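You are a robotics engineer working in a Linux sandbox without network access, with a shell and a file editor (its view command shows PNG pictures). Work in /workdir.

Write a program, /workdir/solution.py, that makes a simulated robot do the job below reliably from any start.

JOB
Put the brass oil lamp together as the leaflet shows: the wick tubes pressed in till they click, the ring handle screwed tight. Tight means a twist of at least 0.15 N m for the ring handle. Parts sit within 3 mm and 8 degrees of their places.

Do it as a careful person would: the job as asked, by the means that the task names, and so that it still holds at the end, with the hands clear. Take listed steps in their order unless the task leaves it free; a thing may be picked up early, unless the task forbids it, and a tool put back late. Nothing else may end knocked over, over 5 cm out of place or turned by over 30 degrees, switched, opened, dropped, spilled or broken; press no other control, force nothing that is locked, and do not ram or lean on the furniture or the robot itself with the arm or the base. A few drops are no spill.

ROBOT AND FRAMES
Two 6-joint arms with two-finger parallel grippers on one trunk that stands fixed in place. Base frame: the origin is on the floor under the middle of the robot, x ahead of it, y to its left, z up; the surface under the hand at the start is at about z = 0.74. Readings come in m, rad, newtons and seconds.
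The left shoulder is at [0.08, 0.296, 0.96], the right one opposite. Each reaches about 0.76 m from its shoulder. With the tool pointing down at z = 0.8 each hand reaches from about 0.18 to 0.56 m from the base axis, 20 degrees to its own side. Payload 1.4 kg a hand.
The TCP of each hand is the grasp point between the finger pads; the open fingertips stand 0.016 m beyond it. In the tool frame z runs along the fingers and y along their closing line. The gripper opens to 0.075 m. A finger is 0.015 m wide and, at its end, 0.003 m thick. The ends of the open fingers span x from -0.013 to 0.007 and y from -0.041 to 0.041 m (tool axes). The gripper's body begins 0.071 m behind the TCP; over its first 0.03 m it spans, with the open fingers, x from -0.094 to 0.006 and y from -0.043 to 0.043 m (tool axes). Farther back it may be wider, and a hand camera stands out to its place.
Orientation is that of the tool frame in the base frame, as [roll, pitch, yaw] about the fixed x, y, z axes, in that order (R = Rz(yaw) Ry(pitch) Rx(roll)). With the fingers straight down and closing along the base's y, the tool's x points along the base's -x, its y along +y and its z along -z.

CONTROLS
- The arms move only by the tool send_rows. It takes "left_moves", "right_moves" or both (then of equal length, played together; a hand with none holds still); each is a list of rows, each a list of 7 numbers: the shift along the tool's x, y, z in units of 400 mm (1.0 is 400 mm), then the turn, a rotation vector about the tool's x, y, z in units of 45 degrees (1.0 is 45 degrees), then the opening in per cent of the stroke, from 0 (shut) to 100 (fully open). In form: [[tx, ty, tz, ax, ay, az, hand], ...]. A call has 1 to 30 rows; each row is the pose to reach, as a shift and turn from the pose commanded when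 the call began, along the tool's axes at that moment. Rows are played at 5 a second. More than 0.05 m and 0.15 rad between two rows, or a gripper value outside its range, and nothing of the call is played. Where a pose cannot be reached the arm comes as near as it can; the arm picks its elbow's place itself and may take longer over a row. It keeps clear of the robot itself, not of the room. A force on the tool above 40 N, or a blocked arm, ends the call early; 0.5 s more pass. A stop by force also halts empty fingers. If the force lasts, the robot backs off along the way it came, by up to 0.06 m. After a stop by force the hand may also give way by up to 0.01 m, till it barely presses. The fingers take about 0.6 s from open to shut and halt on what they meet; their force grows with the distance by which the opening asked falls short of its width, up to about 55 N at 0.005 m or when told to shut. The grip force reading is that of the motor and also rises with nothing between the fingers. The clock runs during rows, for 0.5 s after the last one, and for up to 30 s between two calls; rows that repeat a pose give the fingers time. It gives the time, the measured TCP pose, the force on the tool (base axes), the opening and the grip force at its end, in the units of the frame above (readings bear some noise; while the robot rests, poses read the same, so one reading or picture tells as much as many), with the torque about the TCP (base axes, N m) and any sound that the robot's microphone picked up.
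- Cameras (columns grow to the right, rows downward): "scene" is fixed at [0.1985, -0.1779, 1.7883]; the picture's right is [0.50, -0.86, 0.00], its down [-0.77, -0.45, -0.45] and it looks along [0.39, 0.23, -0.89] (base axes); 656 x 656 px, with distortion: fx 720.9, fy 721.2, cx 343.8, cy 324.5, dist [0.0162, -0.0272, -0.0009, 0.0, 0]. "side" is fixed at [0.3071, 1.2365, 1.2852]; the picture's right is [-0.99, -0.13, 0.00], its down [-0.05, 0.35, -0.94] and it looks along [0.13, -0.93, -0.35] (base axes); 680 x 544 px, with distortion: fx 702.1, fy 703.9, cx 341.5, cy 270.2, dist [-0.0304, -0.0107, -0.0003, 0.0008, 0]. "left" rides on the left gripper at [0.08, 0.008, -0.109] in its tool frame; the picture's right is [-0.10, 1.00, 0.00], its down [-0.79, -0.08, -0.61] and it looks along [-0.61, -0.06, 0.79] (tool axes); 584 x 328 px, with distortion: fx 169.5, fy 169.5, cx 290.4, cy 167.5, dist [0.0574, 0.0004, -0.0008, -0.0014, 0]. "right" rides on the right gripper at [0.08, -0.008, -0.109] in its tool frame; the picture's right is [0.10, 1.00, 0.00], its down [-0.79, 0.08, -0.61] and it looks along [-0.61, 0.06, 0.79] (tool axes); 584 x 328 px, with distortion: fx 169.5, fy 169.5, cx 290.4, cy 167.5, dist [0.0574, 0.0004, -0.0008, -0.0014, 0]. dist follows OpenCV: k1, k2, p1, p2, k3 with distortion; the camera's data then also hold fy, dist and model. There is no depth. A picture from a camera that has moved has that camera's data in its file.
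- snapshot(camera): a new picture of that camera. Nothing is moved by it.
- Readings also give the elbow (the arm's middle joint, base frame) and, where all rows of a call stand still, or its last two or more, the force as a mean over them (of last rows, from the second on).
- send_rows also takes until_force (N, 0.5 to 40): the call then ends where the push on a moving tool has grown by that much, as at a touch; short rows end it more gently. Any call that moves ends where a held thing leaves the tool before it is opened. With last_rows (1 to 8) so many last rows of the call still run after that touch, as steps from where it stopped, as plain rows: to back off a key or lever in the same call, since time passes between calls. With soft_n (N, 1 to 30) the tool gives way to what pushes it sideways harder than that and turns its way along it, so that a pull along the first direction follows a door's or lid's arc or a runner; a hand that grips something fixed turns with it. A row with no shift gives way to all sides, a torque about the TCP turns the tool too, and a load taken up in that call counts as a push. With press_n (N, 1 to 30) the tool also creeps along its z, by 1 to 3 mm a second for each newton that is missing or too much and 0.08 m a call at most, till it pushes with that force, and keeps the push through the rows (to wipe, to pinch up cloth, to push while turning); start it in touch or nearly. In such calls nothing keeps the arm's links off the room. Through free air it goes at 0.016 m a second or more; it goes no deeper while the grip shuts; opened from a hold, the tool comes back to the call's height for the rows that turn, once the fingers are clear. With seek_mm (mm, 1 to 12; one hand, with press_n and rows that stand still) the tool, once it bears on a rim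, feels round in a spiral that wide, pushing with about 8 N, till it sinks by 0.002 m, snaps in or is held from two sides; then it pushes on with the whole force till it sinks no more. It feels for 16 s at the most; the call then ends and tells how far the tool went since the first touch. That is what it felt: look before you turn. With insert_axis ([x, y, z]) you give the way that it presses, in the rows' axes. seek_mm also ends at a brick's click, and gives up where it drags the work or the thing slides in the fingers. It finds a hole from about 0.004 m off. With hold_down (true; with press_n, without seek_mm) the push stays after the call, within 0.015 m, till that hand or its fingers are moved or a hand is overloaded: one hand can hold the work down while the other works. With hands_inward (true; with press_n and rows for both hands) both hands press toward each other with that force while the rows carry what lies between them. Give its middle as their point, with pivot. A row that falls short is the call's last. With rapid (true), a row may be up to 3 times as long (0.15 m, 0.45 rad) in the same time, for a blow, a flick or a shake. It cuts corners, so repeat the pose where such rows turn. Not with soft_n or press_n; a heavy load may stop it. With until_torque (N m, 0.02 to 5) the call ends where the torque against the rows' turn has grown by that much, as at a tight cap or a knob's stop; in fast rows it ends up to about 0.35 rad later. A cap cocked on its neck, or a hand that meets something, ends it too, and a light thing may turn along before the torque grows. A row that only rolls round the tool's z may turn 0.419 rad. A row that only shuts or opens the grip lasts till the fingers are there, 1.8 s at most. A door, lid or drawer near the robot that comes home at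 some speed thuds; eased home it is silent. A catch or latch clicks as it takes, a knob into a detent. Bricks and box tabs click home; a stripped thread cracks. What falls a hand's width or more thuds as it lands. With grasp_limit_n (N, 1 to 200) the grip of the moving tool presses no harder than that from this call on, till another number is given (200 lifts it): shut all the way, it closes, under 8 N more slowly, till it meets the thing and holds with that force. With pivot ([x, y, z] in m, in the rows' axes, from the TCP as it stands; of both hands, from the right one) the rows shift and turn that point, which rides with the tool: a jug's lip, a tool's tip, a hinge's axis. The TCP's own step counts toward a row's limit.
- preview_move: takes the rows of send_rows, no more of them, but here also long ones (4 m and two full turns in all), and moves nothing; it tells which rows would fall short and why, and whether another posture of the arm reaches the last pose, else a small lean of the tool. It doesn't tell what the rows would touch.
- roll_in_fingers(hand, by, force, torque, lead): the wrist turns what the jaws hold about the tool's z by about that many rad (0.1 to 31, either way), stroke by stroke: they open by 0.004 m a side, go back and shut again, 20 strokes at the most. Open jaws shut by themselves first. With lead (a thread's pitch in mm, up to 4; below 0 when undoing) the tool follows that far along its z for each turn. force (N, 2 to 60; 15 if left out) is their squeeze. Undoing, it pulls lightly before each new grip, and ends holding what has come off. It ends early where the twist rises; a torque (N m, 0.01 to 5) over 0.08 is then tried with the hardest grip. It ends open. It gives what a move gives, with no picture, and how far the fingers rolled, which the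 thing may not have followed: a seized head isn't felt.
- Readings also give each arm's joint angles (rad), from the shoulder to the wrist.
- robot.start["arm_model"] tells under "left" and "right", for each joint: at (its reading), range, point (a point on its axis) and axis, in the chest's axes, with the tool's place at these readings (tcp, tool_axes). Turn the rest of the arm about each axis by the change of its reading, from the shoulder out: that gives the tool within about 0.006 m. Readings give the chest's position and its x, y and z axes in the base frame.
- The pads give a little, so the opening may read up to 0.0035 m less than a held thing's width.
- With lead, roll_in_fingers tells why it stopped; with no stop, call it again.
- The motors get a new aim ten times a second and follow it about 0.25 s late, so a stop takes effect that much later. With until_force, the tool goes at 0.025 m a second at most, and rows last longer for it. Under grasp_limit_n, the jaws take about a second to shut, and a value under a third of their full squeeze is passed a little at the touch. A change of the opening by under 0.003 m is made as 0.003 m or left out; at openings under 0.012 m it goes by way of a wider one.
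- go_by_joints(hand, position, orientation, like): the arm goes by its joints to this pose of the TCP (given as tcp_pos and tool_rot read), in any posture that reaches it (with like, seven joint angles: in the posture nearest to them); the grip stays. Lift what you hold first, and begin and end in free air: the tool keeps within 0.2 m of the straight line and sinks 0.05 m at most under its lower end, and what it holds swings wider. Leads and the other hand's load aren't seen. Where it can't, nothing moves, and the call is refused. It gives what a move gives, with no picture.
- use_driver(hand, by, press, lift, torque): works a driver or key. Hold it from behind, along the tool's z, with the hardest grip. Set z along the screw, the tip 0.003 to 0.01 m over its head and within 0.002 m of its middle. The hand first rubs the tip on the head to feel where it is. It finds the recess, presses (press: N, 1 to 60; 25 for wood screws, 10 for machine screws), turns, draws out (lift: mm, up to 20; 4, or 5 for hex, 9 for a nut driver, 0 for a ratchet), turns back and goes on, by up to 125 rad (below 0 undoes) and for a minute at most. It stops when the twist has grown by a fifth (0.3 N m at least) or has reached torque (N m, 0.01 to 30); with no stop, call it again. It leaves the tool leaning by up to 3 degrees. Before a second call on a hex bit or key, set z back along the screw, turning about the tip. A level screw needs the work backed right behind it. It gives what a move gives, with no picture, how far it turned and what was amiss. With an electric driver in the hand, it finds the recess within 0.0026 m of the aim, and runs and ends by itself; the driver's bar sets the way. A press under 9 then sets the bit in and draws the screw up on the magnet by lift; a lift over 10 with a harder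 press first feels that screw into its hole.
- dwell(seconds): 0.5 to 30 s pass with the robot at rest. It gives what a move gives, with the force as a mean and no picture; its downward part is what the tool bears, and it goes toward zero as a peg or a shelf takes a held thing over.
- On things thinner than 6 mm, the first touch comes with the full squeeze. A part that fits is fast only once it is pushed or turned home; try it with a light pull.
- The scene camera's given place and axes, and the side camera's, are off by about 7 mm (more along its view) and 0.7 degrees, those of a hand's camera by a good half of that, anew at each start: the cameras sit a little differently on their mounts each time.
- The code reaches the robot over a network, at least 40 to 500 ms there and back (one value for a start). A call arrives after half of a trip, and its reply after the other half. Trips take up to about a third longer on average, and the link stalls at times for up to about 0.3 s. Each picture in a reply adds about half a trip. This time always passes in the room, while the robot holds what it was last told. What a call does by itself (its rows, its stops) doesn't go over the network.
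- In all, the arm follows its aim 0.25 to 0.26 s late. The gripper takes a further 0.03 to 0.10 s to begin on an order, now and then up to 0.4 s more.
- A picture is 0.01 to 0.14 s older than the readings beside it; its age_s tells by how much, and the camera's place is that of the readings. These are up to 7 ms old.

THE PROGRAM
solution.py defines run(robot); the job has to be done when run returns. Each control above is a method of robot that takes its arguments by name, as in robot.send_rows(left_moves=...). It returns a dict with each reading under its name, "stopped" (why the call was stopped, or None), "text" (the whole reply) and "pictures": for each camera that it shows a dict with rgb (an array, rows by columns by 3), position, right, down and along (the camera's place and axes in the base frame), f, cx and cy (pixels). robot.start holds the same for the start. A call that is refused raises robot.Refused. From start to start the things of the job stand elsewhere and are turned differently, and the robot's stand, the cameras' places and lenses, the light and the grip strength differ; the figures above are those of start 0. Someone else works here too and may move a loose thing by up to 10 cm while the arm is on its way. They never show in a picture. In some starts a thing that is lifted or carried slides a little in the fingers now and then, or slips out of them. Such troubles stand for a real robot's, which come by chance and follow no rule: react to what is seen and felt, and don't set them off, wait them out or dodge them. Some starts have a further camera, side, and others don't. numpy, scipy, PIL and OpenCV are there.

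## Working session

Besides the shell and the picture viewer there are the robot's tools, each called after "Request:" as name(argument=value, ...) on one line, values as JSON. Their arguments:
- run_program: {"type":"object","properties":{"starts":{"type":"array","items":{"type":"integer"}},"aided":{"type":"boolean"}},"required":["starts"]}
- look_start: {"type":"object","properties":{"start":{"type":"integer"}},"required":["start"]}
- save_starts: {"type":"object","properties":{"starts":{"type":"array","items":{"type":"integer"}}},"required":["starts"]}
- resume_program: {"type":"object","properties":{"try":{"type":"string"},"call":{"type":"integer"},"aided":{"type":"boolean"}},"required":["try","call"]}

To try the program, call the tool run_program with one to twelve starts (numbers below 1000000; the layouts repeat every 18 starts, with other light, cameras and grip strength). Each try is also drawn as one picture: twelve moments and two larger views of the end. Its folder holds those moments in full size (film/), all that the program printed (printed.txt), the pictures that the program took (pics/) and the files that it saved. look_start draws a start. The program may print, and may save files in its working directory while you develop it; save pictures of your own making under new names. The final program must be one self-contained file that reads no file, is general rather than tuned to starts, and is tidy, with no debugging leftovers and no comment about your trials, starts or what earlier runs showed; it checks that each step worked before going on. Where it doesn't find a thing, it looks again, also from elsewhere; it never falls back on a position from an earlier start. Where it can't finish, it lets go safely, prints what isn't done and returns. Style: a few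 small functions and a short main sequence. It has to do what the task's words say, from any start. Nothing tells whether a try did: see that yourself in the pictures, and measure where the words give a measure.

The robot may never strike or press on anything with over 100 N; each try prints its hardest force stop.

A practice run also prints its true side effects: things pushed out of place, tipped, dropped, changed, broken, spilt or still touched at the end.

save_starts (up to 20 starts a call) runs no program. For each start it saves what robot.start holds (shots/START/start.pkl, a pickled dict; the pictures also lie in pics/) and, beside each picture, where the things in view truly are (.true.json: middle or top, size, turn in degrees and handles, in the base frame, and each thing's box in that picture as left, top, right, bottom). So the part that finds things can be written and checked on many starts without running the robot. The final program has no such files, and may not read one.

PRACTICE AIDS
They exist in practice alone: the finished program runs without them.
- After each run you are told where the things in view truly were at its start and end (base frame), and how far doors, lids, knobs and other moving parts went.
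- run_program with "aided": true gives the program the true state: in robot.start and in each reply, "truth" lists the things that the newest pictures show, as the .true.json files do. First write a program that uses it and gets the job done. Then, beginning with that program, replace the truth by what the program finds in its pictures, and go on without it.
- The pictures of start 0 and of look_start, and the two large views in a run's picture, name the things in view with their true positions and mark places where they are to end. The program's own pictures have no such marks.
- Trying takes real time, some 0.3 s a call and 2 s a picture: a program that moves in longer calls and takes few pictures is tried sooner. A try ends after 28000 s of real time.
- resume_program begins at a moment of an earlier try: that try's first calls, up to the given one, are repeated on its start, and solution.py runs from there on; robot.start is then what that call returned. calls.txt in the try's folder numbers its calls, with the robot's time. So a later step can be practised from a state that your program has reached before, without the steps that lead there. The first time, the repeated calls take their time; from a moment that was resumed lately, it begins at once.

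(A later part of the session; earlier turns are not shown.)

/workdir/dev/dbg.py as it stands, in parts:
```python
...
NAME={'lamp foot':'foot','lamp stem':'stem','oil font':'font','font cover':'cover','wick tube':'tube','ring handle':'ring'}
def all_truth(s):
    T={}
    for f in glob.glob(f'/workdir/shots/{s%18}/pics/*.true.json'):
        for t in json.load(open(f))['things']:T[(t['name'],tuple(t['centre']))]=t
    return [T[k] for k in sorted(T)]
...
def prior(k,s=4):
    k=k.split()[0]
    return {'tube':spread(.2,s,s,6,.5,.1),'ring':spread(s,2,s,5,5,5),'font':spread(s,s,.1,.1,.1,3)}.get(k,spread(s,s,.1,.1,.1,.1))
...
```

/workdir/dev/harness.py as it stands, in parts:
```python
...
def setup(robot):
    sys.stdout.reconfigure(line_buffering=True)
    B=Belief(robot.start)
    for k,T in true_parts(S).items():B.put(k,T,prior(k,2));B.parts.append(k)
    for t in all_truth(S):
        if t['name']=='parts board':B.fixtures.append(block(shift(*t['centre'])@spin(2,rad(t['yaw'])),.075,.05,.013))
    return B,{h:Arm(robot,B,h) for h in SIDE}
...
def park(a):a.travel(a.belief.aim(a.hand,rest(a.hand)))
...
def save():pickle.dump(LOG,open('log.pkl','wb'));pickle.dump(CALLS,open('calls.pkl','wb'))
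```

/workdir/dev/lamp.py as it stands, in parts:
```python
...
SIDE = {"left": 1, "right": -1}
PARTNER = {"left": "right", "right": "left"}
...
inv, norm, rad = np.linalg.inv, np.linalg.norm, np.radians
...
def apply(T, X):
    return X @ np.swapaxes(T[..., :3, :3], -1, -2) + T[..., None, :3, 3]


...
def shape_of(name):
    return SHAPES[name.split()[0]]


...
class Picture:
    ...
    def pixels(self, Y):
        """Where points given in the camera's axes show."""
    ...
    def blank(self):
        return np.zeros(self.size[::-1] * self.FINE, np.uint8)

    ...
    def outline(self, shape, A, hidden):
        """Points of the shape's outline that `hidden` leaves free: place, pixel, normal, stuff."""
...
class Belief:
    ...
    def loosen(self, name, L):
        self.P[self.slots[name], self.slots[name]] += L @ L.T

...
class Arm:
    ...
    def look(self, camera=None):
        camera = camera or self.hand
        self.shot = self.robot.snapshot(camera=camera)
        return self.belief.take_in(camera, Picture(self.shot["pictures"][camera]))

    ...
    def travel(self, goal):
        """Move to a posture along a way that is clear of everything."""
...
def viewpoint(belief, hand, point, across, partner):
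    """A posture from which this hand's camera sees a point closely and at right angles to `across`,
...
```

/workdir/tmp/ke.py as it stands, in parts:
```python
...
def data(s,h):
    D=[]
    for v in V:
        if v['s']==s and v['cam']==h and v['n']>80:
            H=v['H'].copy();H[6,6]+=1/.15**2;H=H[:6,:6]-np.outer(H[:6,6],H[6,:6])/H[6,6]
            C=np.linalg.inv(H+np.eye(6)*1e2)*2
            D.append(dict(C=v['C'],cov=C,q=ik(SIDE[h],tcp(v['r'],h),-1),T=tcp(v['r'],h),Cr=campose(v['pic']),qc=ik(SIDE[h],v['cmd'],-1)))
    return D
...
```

View /workdir/tmp/a.png

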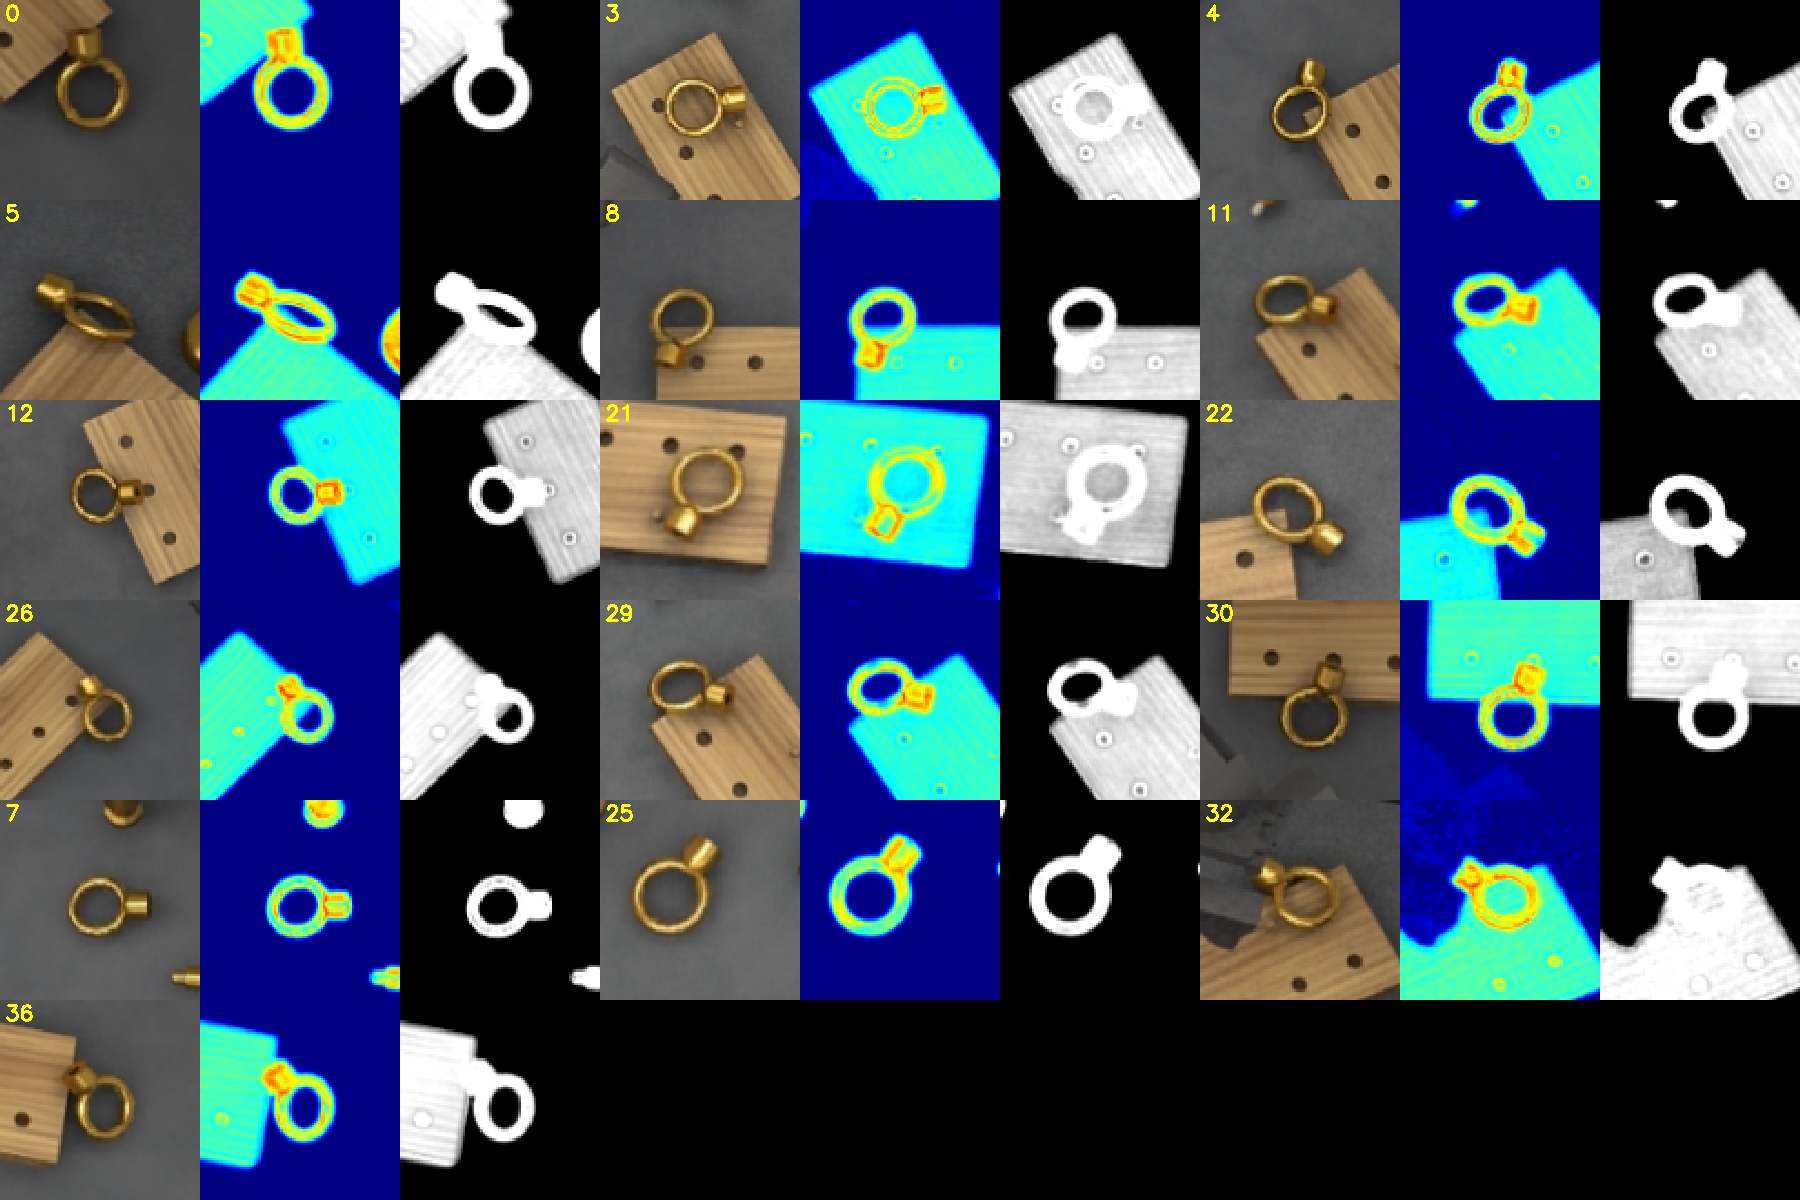

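```bash
cd /workdir && cat > tmp/c1.py <<'EOF'
import sys;sys.path.insert(0,'dev')
from dbg import *
name=sys.argv[1];top=int(sys.argv[2]);c=[]
for f in sorted(glob.glob('runs/0[12]*/log.pkl')):
    for e in pickle.load(open(f,'rb')):
        if 'rel' not in e:continue
        for n,A in e['rel'].items():
            if n.split()[0]!=name:continue
            p=e['data'];sh=shape_of(n);Y=apply(A,sh.middle[None])[0]
            if Y[2]<.05:continue
            u=Y[:2]/Y[2]*p['f']+[p['cx'],p['cy']];r=sh.radius/Y[2]*p['f']
            if (u>r*.6).all() and (u<np.array(p['rgb'].shape[1::-1])-r*.6).all():c.append((r,f[5:8],e['n'],n,e,u))
c.sort(key=lambda x:-x[0]);ims=[];seen=[]
for r,run,n,nm,e,u in c:
    A=e['rel'][nm]
    if any(norm(inv(A)[:3,3]-s)<.03 for s in seen):continue
    seen.append(inv(A)[:3,3]);p=Picture(e['data']);u=p.pixels(apply(A,shape_of(nm).middle[None]))[0];R=int(r*1.15)+3;S=440/(2*R)
    im=cv2.resize(cv2.getRectSubPix((255*(p.data['rgb'][:,:,::-1]/255.)**.7).astype(np.uint8),(2*R,2*R),tuple(u)),(440,440),interpolation=cv2.INTER_CUBIC)
    X,U,_,_=p.outline(shape_of(nm),A,p.blank())
    for a in U:cv2.circle(im,tuple(np.round((a-u+R)*S-.5).astype(int)),1,(0,0,255),-1)
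    cv2.putText(im,f'{run} {n}',(5,20),0,.7,(0,255,255),2);ims.append(im)
    if len(ims)==top:break
while len(ims)%4:ims.append(ims[0]*0)
cv2.imwrite('tmp/a.png',np.vstack([np.hstack(ims[i:i+4]) for i in range(0,len(ims),4)]))
EOF
python tmp/c1.py font 12; cat tmp/ba1.py | head -70
```

```text
import sys;sys.path.insert(0,'dev');sys.path.insert(0,'tmp')
from ba0 import *
import scipy.sparse as sp, scipy.sparse.linalg as sl, copy
V=[v for v in pickle.load(open('tmp/views.pkl','rb')) if v['fit'][0]>60 and v['fit'][2]<.42]
print(len(V))
P={k:np.array(v,float) for k,v in PAR.items()};P0=copy.deepcopy(P)
FIX={("foot",1,0),("foot",2,0),("foot",13,1),("foot",12,1),("stem",11,1),("stem",12,1),("font",9,1),("font",10,1),("cover",7,1),("cover",8,1),("wick",4,1)}
free=[(k,i,j) for k in P for i in range(len(P[k])) for j in(0,1) if not(P[k][i,j]==0) and (k,i,j) not in FIX]
TH={s:[list(truepose(t)) for t in all_truth(s) if t['name'] in NAME] for s in range(18)}
TH0=copy.deepcopy(TH)
ns=len(free);po={};n=ns
for s in TH:
    for i in range(len(TH[s])):po[s,i]=n;n+=6
co=n;n+=7*len(V)
for v in V:v['bias']=0
for it in range(12):
    SH=make(P);base={k:SH[k].V for k in SH};dV={k:[] for k in SH}
    for a,(k,i,j) in enumerate(free):
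        Q=copy.deepcopy(P);Q[k][i,j]+=.01;G=build(Q,True)
        for m in G:
            d=(np.vstack([g.reshape(-1,3) for g in G[m]])-base[m])*100
            if np.abs(d).max()>0:dV[m].append((a,d))
    Hm=np.zeros((n,n));b=np.zeros(n);allr={k:[] for k in SH};reach=2 if it<2 else 1.5
    for vi,v in enumerate(V):
        p=v['pic'];H,W=p['rgb'].shape[:2];Ci=inv(v['C']);th=TH[v['s']%18];mask=np.zeros((H*SS,W*SS),np.uint8)
        for k,T in th:draw(mask,p,SH[k],Ci@T)
        v['n']=0;v['res']=[]
        for i,(k,T) in enumerate(th):
            A=Ci@T;X,u,nn,mat,e,t=outline(p,SH[k],A,mask)
            if len(u)<8:continue
            d,ok=edges(p,u,nn,mat,reach)
            if ok.mean()<.4:continue
            Y=apply(A,X);Jc=np.einsum('pa,pam->pm',nn,flow(p,Y));Jw=Jc[:,:3]@Ci[:3,:3];Jo=Jc[:,:3]@A[:3,:3]
            Jp=np.c_[Jw,np.cross((X-SH[k].mid)@T[:3,:3].T,Jw)]
            E=SH[k].E[e];Js=np.array([((D[E[:,0]]*(1-t)+D[E[:,1]]*t)*Jo).sum(1) for a,D in dV[k]]).T
            J=np.c_[Js,Jp,Jc,np.ones(len(d))];idx=np.r_[[a for a,_ in dV[k]],po[v['s']%18,i]+np.arange(6),co+7*vi+np.arange(7)]
            d=d-v['bias'];w=ok/(1+(d/(.6 if it<3 else .35))**2)**2/.5**2
            Hm[np.ix_(idx,idx)]+=J.T@(J*w[:,None]);b[idx]+=J.T@(w*d);allr[k].append(d[ok]);v['n']+=int((w>2).sum());v['res']+=list(d[ok])
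        v['H']=Hm[co+7*vi:co+7*vi+7,co+7*vi:co+7*vi+7].copy()
        sg=np.r_[[.01]*3,[.03]*3,.15];k=co+7*vi+np.arange(7);Hm[k,k]+=1/sg**2;b[k[6]]-=v['bias']/.15**2
    for a,(k,i,j) in enumerate(free):Hm[a,a]+=1/1.5**2+1/.4**2;b[a]+=(P0[k][i,j]-P[k][i,j])/1.5**2
    for (s,i),o in po.items():
        k,T=TH[s][i];T0=TH0[s][i][1];m=SH[k].mid
        sg=np.r_[[.0004,.0004,.00001],[1e-5,1e-5,.01]] if k not in('tube','ring') else np.r_[[.0007,.0007,.0002],[.003,.003,.02]] if k=='tube' else np.r_[[.002]*3,[.2]*3]
        if k=='font':sg[:2]=.002
        e=np.r_[apply(T0,m)-apply(T,m),rvec(T0[:3,:3]@T[:3,:3].T)];kk=o+np.arange(6);Hm[kk,kk]+=1/sg**2;b[kk]+=e/sg**2
    x=np.linalg.solve(Hm,b)
    for a,(k,i,j) in enumerate(free):P[k][i,j]+=x[a]
    for (s,i),o in po.items():
        k,T=TH[s][i];m=SH[k].mid;R=rot(x[o+3:o+6])@T[:3,:3];TH[s][i][1]=pose(R,apply(T,m)+x[o:o+3]-R@m)
    for vi,v in enumerate(V):v['C']=inv(twist(x[co+7*vi:co+7*vi+6])@inv(v['C']));v['bias']+=x[co+7*vi+6]
    print(it,{k:round(float(np.median(np.abs(np.concatenate(r)))),3) for k,r in allr.items()},flush=True)
for k in P:print(k,np.round(P[k],1).tolist())
for c in('left','right','side','scene'):print(c,np.round([np.mean([v['bias'] for v in V if v['cam']==c and v['s']==s]) for s in(2,9,13)],2))
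pickle.dump(P,open('tmp/par.pkl','wb'))
for v in V:v['pic']={k:a for k,a in v['pic'].items() if k not in('feat','brass','sat')}
pickle.dump((V,TH),open('tmp/ba.pkl','wb'))
```

View /workdir/tmp/a.png

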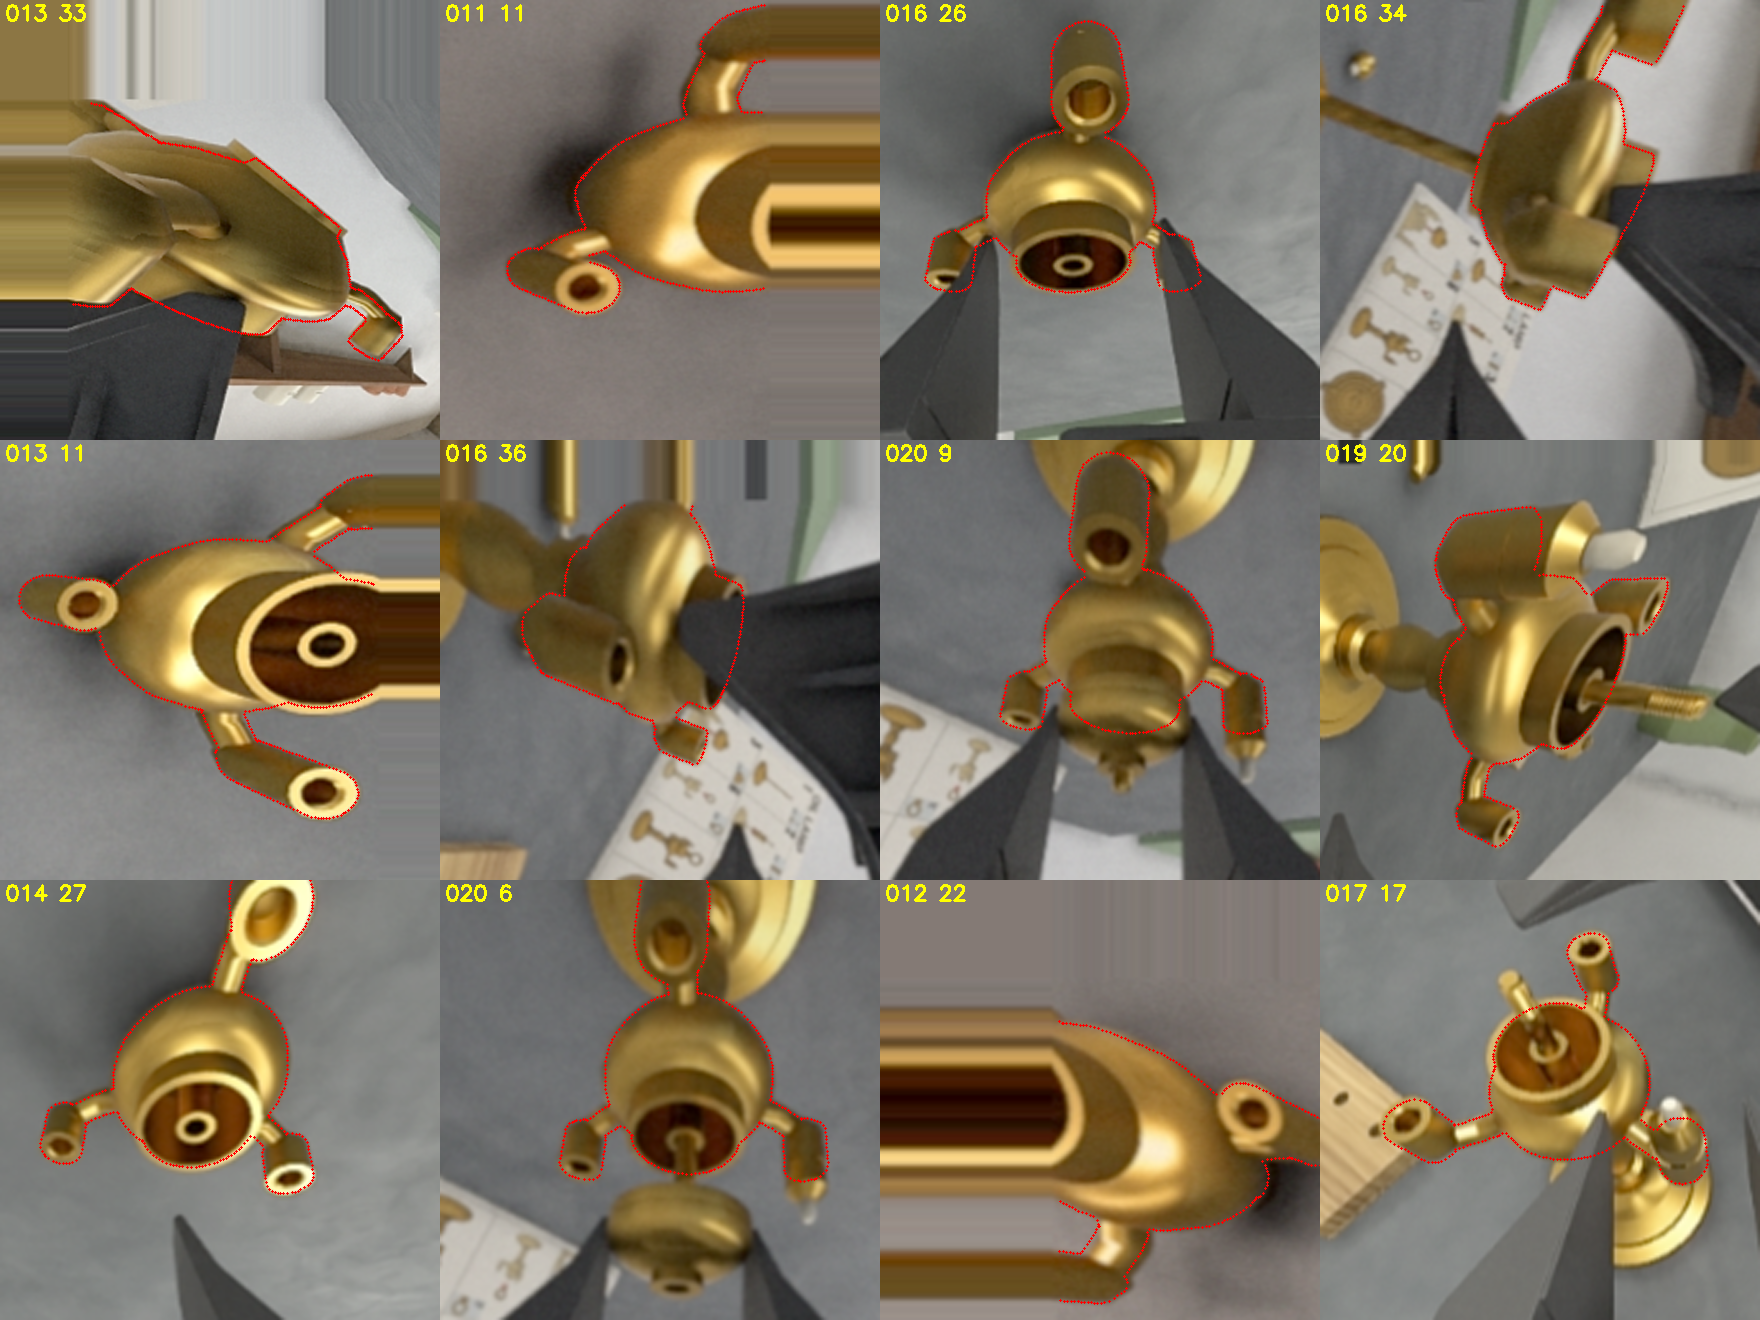

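```bash
cd /workdir && python - <<'EOF'
import sys;sys.path.insert(0,'dev')
from dbg import *
for s in range(18):
    T={t['name']:t for t in all_truth(s)}
    print(s,[(n,T[n]['centre'],T[n]['yaw'],T[n]['size']) for n in('leaflet','oil jug') if n in T],[n for n in T if n not in NAME and n not in('leaflet','oil jug','parts board')])
P=np.array([[pickle.load(open(f'shots/{s}/start.pkl','rb'))[h+'_tcp_pos'] for h in SIDE] for s in range(38)]);print(P.min(0),P.max(0))
EOF
cat > solution.py <<'EOF'
import sys;sys.path.insert(0,'/workdir/dev')
from phys import *
def run(robot):
  try:
    B,A=setup(robot);parts=list(B.parts)
    for a in A.values():park(a)
    for a in A.values():a.look()
    a.look('scene');pickle.dump(a.reply,open('parked.pkl','wb'))
    if S in(37,42,43,51):
        for name in('ring','cover','stem','tube 1','tube 2','font'):
            h='left' if B[name][1,3]>0 else 'right';a=A[h];park(A[PARTNER[h]]);a.opening=0
            for k in range(4 if name!='ring' else 6):
                c=apply(B[name],shape_of(name).middle[None])[0];t=k*np.pi/4
                q=viewpoint(B,h,c,np.array([np.cos(t),np.sin(t),0]),[A[PARTNER[h]].joints])
                if q is None:continue
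                try:a.travel(q)
                except Trouble as e:print(e);continue
                B.loosen(name,prior(name,1)*.5);a.look()
  finally: save()
EOF
```

```text
0 [] []
1 [] []
2 [] []
3 [] []
4 [] []
5 [] []
6 [('leaflet', [0.78, 0.206, 0.873], -80.0, [0.42, 0.193, 0.265])] []
7 [('oil jug', [0.441, -0.83, 0.81], -105.0, [0.125, 0.085, 0.14])] []
8 [] []
9 [] []
10 [] []
11 [] []
12 [] []
13 [('leaflet', [0.759, 0.151, 0.873], -106.0, [0.42, 0.193, 0.265])] []
14 [] []
15 [('leaflet', [0.733, 0.204, 0.873], -86.0, [0.42, 0.193, 0.265])] []
16 [] []
17 [] []
[[ 0.2337  0.0303  0.9606]
 [ 0.2352 -0.4912  0.9622]] [[ 0.354   0.4975  1.0288]
 [ 0.3549 -0.0199  1.0276]]
```

Request:
run_program(starts=[38,39,40,41,42,43,44,45,46,47,48,49])

```text
start 38: the program ran to its end; ended at 8 s after 5 calls; force stops 0; side effects: none; picture: runs/022_start38/film.png
truly, at the start (base frame, m): lamp foot middle [0.493, -0.064, 0.837], turned 8.0 degrees; lamp stem middle [0.447, 0.246, 0.775], turned 118.0 degrees; oil font middle [0.526, 0.102, 0.768], turned 172.0 degrees; font cover middle [0.298, -0.244, 0.753], turned 54.0 degrees; wick tube middle [0.337, -0.097, 0.749], turned 60.0 degrees; wick tube middle [0.573, -0.207, 0.749], turned 137.0 degrees; wick tube middle [0.599, -0.284, 0.749], turned 112.0 degrees; ring handle middle [0.38, -0.394, 0.748], turned 27.0 degrees; parts board middle [0.46, -0.315, 0.753], turned -90.0 degrees
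truly, at the end (base frame, m): lamp foot middle [0.493, -0.064, 0.837], turned 8.0 degrees; lamp stem middle [0.447, 0.246, 0.775], turned 118.0 degrees; oil font middle [0.526, 0.102, 0.768], turned 172.0 degrees; font cover middle [0.298, -0.244, 0.753], turned 54.0 degrees; wick tube middle [0.337, -0.097, 0.749], turned 60.0 degrees; wick tube middle [0.573, -0.207, 0.749], turned 137.0 degrees; wick tube middle [0.599, -0.284, 0.749], turned 112.0 degrees; ring handle middle [0.38, -0.394, 0.748], turned 27.0 degrees; parts board middle [0.46, -0.315, 0.753], turned -90.0 degrees

start 39: the program ran to its end; ended at 8 s after 5 calls; force stops 0; side effects: none; picture: runs/022_start39/film.png
truly, at the start (base frame, m): lamp foot middle [0.479, 0.104, 0.837], turned -94.0 degrees; lamp stem middle [0.628, 0.003, 0.775], turned 159.0 degrees; oil font middle [0.441, 0.309, 0.768], turned 53.0 degrees; font cover middle [0.415, -0.035, 0.753], turned -94.0 degrees; wick tube middle [0.522, -0.267, 0.749], turned 18.0 degrees; wick tube middle [0.619, 0.11, 0.749], turned -40.0 degrees; wick tube middle [0.339, -0.062, 0.749], turned 176.0 degrees; ring handle middle [0.563, -0.093, 0.766], turned -106.0 degrees; parts board middle [0.556, -0.121, 0.753], turned -88.0 degrees
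truly, at the end (base frame, m): lamp foot middle [0.479, 0.104, 0.837], turned -94.0 degrees; lamp stem middle [0.628, 0.003, 0.775], turned 159.0 degrees; oil font middle [0.441, 0.309, 0.768], turned 53.0 degrees; font cover middle [0.415, -0.035, 0.753], turned -94.0 degrees; wick tube middle [0.522, -0.267, 0.749], turned 18.0 degrees; wick tube middle [0.619, 0.11, 0.749], turned -40.0 degrees; wick tube middle [0.339, -0.062, 0.749], turned 176.0 degrees; ring handle middle [0.563, -0.093, 0.766], turned -106.0 degrees

start 40: the program ran to its end; ended at 6 s after 5 calls; force stops 0; side effects: none; picture: runs/022_start40/film.png
truly, at the start (base frame, m): lamp foot middle [0.533, 0.132, 0.837], turned -102.0 degrees; lamp stem middle [0.487, 0.029, 0.775], turned -24.0 degrees; oil font middle [0.422, 0.326, 0.768], turned 57.0 degrees; font cover middle [0.331, -0.24, 0.753], turned -154.0 degrees; wick tube middle [0.384, -0.026, 0.749], turned -28.0 degrees; wick tube middle [0.57, 0.002, 0.749], turned -113.0 degrees; wick tube middle [0.329, 0.112, 0.749], turned 143.0 degrees; ring handle middle [0.504, -0.113, 0.754], turned -49.0 degrees; parts board middle [0.539, -0.2, 0.753], turned -97.0 degrees
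truly, at the end (base frame, m): lamp foot middle [0.533, 0.132, 0.837], turned -102.0 degrees; lamp stem middle [0.487, 0.029, 0.775], turned -24.0 degrees; oil font middle [0.422, 0.326, 0.768], turned 57.0 degrees; font cover middle [0.331, -0.24, 0.753], turned -154.0 degrees; wick tube middle [0.384, -0.026, 0.749], turned -28.0 degrees; wick tube middle [0.57, 0.002, 0.749], turned -113.0 degrees; wick tube middle [0.329, 0.112, 0.749], turned 143.0 degrees; ring handle middle [0.504, -0.113, 0.754], turned -49.0 degrees; parts board middle [0.539, -0.2, 0.753], turned -97.0 degrees

start 41: the program ran to its end; ended at 7 s after 5 calls; force stops 0; side effects: none; picture: runs/022_start41/film.png
truly, at the start (base frame, m): lamp foot middle [0.563, 0.068, 0.837], turned 41.0 degrees; lamp stem middle [0.547, 0.253, 0.775], turned 57.0 degrees; oil font middle [0.348, 0.276, 0.768], turned -158.0 degrees; font cover middle [0.554, -0.271, 0.753], turned -57.0 degrees; wick tube middle [0.47, 0.2, 0.749], turned -108.0 degrees; wick tube middle [0.39, 0.12, 0.749], turned -34.0 degrees; wick tube middle [0.434, 0.054, 0.749], turned 22.0 degrees; ring handle middle [0.6, -0.198, 0.755], turned -62.0 degrees; parts board middle [0.524, -0.147, 0.753], turned -64.0 degrees
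truly, at the end (base frame, m): lamp foot middle [0.563, 0.068, 0.837], turned 41.0 degrees; lamp stem middle [0.547, 0.253, 0.775], turned 57.0 degrees; oil font middle [0.348, 0.276, 0.768], turned -158.0 degrees; font cover middle [0.554, -0.271, 0.753], turned -57.0 degrees; wick tube middle [0.47, 0.2, 0.749], turned -108.0 degrees; wick tube middle [0.39, 0.12, 0.749], turned -34.0 degrees; wick tube middle [0.434, 0.054, 0.749], turned 22.0 degrees; ring handle middle [0.6, -0.198, 0.755], turned -62.0 degrees

start 42: the program ran to its end; ended at 152 s after 66 calls; force stops 0; side effects: none; picture: runs/022_start42/film.png
truly, at the start (base frame, m): lamp foot middle [0.556, 0.167, 0.837], turned 155.0 degrees; lamp stem middle [0.424, 0.229, 0.775], turned -104.0 degrees; oil font middle [0.399, 0.401, 0.768], turned 60.0 degrees; font cover middle [0.533, 0.338, 0.753], turned -132.0 degrees; wick tube middle [0.599, -0.121, 0.749], turned -48.0 degrees; wick tube middle [0.433, 0.008, 0.749], turned -6.0 degrees; wick tube middle [0.428, -0.201, 0.749], turned -172.0 degrees; ring handle middle [0.362, -0.216, 0.748], turned -126.0 degrees; parts board middle [0.51, -0.115, 0.753], turned -90.0 degrees
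truly, at the end (base frame, m): lamp foot middle [0.556, 0.167, 0.837], turned 155.0 degrees; lamp stem middle [0.424, 0.229, 0.775], turned -104.0 degrees; oil font middle [0.399, 0.401, 0.768], turned 60.0 degrees; font cover middle [0.533, 0.338, 0.753], turned -132.0 degrees; wick tube middle [0.599, -0.121, 0.749], turned -48.0 degrees; wick tube middle [0.433, 0.008, 0.749], turned -6.0 degrees; wick tube middle [0.428, -0.201, 0.749], turned -172.0 degrees; ring handle middle [0.362, -0.216, 0.748], turned -126.0 degrees

start 43: the program ran to its end; ended at 159 s after 64 calls; force stops 0; side effects: none; picture: runs/022_start43/film.png
truly, at the start (base frame, m): lamp foot middle [0.469, 0.016, 0.837], turned 74.0 degrees; lamp stem middle [0.624, -0.203, 0.775], turned -176.0 degrees; oil font middle [0.672, 0.104, 0.768], turned 163.0 degrees; font cover middle [0.358, -0.094, 0.753], turned -148.0 degrees; wick tube middle [0.522, -0.287, 0.749], turned -81.0 degrees; wick tube middle [0.472, -0.169, 0.749], turned -129.0 degrees; wick tube middle [0.475, -0.239, 0.749], turned -124.0 degrees; ring handle middle [0.561, -0.146, 0.748], turned 143.0 degrees; parts board middle [0.35, -0.301, 0.753], turned -135.0 degrees; leaflet middle [0.746, -0.311, 0.873], turned -127.0 degrees
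truly, at the end (base frame, m): lamp foot middle [0.469, 0.016, 0.837], turned 74.0 degrees; lamp stem middle [0.624, -0.203, 0.775], turned -176.0 degrees; oil font middle [0.672, 0.104, 0.768], turned 163.0 degrees; font cover middle [0.358, -0.094, 0.753], turned -148.0 degrees; wick tube middle [0.522, -0.287, 0.749], turned -81.0 degrees; wick tube middle [0.472, -0.169, 0.749], turned -129.0 degrees; wick tube middle [0.546, -0.232, 0.749], turned -66.0 degrees; ring handle middle [0.561, -0.146, 0.748], turned 143.0 degrees; parts board middle [0.35, -0.301, 0.753], turned -135.0 degrees; leaflet middle [0.783, -0.317, 0.873], turned -124.0 degrees

start 44: the program ran to its end; ended at 6 s after 5 calls; force stops 0; side effects: none; picture: runs/022_start44/film.png
truly, at the start (base frame, m): lamp foot middle [0.393, 0.325, 0.837], turned 29.0 degrees; lamp stem middle [0.461, -0.195, 0.775], turned -124.0 degrees; oil font middle [0.553, 0.087, 0.768], turned 3.0 degrees; font cover middle [0.361, 0.11, 0.753], turned -148.0 degrees; wick tube middle [0.231, -0.129, 0.749], turned -59.0 degrees; wick tube middle [0.435, -0.07, 0.749], turned -37.0 degrees; wick tube middle [0.494, -0.101, 0.749], turned 81.0 degrees; ring handle middle [0.438, -0.375, 0.762], turned -95.0 degrees; parts board middle [0.484, -0.314, 0.753], turned -85.0 degrees
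truly, at the end (base frame, m): lamp foot middle [0.393, 0.325, 0.837], turned 29.0 degrees; lamp stem middle [0.461, -0.195, 0.775], turned -124.0 degrees; oil font middle [0.553, 0.087, 0.768], turned 3.0 degrees; font cover middle [0.361, 0.11, 0.753], turned -148.0 degrees; wick tube middle [0.231, -0.129, 0.749], turned -59.0 degrees; wick tube middle [0.435, -0.07, 0.749], turned -37.0 degrees; wick tube middle [0.494, -0.101, 0.749], turned 81.0 degrees; ring handle middle [0.438, -0.375, 0.762], turned -95.0 degrees; parts board middle [0.484, -0.314, 0.753], turned -85.0 degrees

start 45: the program ran to its end; ended at 8 s after 5 calls; force stops 0; side effects: none; picture: runs/022_start45/film.png
truly, at the start (base frame, m): lamp foot middle [0.488, 0.078, 0.837], turned -180.0 degrees; lamp stem middle [0.515, -0.059, 0.775], turned -166.0 degrees; oil font middle [0.367, 0.284, 0.768], turned -56.0 degrees; font cover middle [0.337, -0.145, 0.753], turned 68.0 degrees; wick tube middle [0.304, -0.275, 0.749], turned -120.0 degrees; wick tube middle [0.26, -0.147, 0.749], turned -65.0 degrees; wick tube middle [0.3, 0.034, 0.749], turned -34.0 degrees; ring handle middle [0.562, -0.215, 0.748], turned 45.0 degrees; parts board middle [0.46, -0.265, 0.753], turned -90.0 degrees
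truly, at the end (base frame, m): lamp foot middle [0.488, 0.078, 0.837], turned -180.0 degrees; lamp stem middle [0.515, -0.059, 0.775], turned -166.0 degrees; oil font middle [0.367, 0.284, 0.768], turned -56.0 degrees; font cover middle [0.337, -0.145, 0.753], turned 68.0 degrees; wick tube middle [0.304, -0.275, 0.749], turned -120.0 degrees; wick tube middle [0.26, -0.147, 0.749], turned -65.0 degrees; wick tube middle [0.3, 0.034, 0.749], turned -34.0 degrees; ring handle middle [0.562, -0.215, 0.748], turned 45.0 degrees; parts board middle [0.46, -0.265, 0.753], turned -90.0 degrees

start 46: the program ran to its end; ended at 8 s after 5 calls; force stops 0; side effects: none; picture: runs/022_start46/film.png
truly, at the start (base frame, m): lamp foot middle [0.581, -0.109, 0.837], turned -153.0 degrees; lamp stem middle [0.737, 0.023, 0.775], turned 166.0 degrees; oil font middle [0.494, 0.156, 0.768], turned 163.0 degrees; font cover middle [0.483, -0.373, 0.753], turned 79.0 degrees; wick tube middle [0.364, -0.077, 0.749], turned -28.0 degrees; wick tube middle [0.5, -0.007, 0.749], turned 65.0 degrees; wick tube middle [0.327, -0.185, 0.749], turned -23.0 degrees; ring handle middle [0.481, -0.233, 0.748], turned -17.0 degrees; parts board middle [0.35, -0.301, 0.753], turned -135.0 degrees
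truly, at the end (base frame, m): lamp foot middle [0.581, -0.109, 0.837], turned -153.0 degrees; lamp stem middle [0.737, 0.023, 0.775], turned 166.0 degrees; oil font middle [0.494, 0.156, 0.768], turned 163.0 degrees; font cover middle [0.483, -0.373, 0.753], turned 79.0 degrees; wick tube middle [0.364, -0.077, 0.749], turned -28.0 degrees; wick tube middle [0.5, -0.007, 0.749], turned 65.0 degrees; wick tube middle [0.327, -0.185, 0.749], turned -23.0 degrees; ring handle middle [0.481, -0.233, 0.748], turned -17.0 degrees; parts board middle [0.35, -0.301, 0.753], turned -135.0 degrees

start 47: the program ran to its end; ended at 5 s after 5 calls; force stops 0; side effects: none; picture: runs/022_start47/film.png
truly, at the start (base frame, m): lamp foot middle [0.399, 0.208, 0.837], turned 95.0 degrees; lamp stem middle [0.573, 0.236, 0.775], turned 34.0 degrees; oil font middle [0.502, 0.361, 0.768], turned -154.0 degrees; font cover middle [0.39, -0.008, 0.753], turned 41.0 degrees; wick tube middle [0.391, -0.107, 0.749], turned 74.0 degrees; wick tube middle [0.588, 0.0, 0.749], turned -145.0 degrees; wick tube middle [0.706, -0.251, 0.749], turned -175.0 degrees; ring handle middle [0.57, -0.088, 0.759], turned -143.0 degrees
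truly, at the end (base frame, m): lamp foot middle [0.399, 0.208, 0.837], turned 95.0 degrees; lamp stem middle [0.573, 0.236, 0.775], turned 34.0 degrees; oil font middle [0.502, 0.361, 0.768], turned -154.0 degrees; font cover middle [0.39, -0.008, 0.753], turned 41.0 degrees; wick tube middle [0.391, -0.107, 0.749], turned 74.0 degrees; wick tube middle [0.588, 0.0, 0.749], turned -145.0 degrees; wick tube middle [0.706, -0.251, 0.749], turned -175.0 degrees; ring handle middle [0.57, -0.088, 0.759], turned -143.0 degrees

start 48: the program ran to its end; ended at 6 s after 5 calls; force stops 0; side effects: none; picture: runs/022_start48/film.png
truly, at the start (base frame, m): lamp foot middle [0.604, 0.036, 0.837], turned -159.0 degrees; lamp stem middle [0.502, 0.168, 0.775], turned -15.0 degrees; oil font middle [0.356, 0.244, 0.768], turned 11.0 degrees; font cover middle [0.615, 0.163, 0.753], turned -177.0 degrees; wick tube middle [0.367, 0.064, 0.749], turned 120.0 degrees; wick tube middle [0.439, 0.031, 0.749], turned -66.0 degrees; wick tube middle [0.473, -0.261, 0.749], turned -37.0 degrees; ring handle middle [0.472, -0.127, 0.758], turned -101.0 degrees; parts board middle [0.531, -0.136, 0.753], turned -88.0 degrees
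truly, at the end (base frame, m): lamp foot middle [0.604, 0.036, 0.837], turned -159.0 degrees; lamp stem middle [0.502, 0.168, 0.775], turned -15.0 degrees; oil font middle [0.356, 0.244, 0.768], turned 11.0 degrees; font cover middle [0.615, 0.163, 0.753], turned -177.0 degrees; wick tube middle [0.367, 0.064, 0.749], turned 120.0 degrees; wick tube middle [0.439, 0.031, 0.749], turned -66.0 degrees; wick tube middle [0.473, -0.261, 0.749], turned -37.0 degrees; ring handle middle [0.472, -0.127, 0.758], turned -101.0 degrees

start 49: the program ran to its end; ended at 10 s after 5 calls; force stops 0; side effects: none; picture: runs/022_start49/film.png
truly, at the start (base frame, m): lamp foot middle [0.482, 0.004, 0.837], turned 96.0 degrees; lamp stem middle [0.563, 0.179, 0.775], turned -162.0 degrees; oil font middle [0.43, 0.323, 0.768], turned -148.0 degrees; font cover middle [0.453, 0.15, 0.753], turned -64.0 degrees; wick tube middle [0.6, -0.125, 0.749], turned -155.0 degrees; wick tube middle [0.326, 0.041, 0.749], turned -169.0 degrees; wick tube middle [0.312, -0.046, 0.749], turned -48.0 degrees; ring handle middle [0.413, -0.307, 0.748], turned 102.0 degrees; parts board middle [0.46, -0.165, 0.753], turned -90.0 degrees; leaflet middle [0.759, 0.151, 0.873], turned -106.0 degrees
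truly, at the end (base frame, m): lamp foot middle [0.482, 0.004, 0.837], turned 96.0 degrees; lamp stem middle [0.563, 0.179, 0.775], turned -162.0 degrees; oil font middle [0.43, 0.323, 0.768], turned -148.0 degrees; font cover middle [0.453, 0.15, 0.753], turned -64.0 degrees; wick tube middle [0.6, -0.125, 0.749], turned -155.0 degrees; wick tube middle [0.326, 0.041, 0.749], turned -169.0 degrees; wick tube middle [0.312, -0.046, 0.749], turned -48.0 degrees; ring handle middle [0.413, -0.307, 0.748], turned 102.0 degrees; parts board middle [0.46, -0.165, 0.753], turned -90.0 degrees
```

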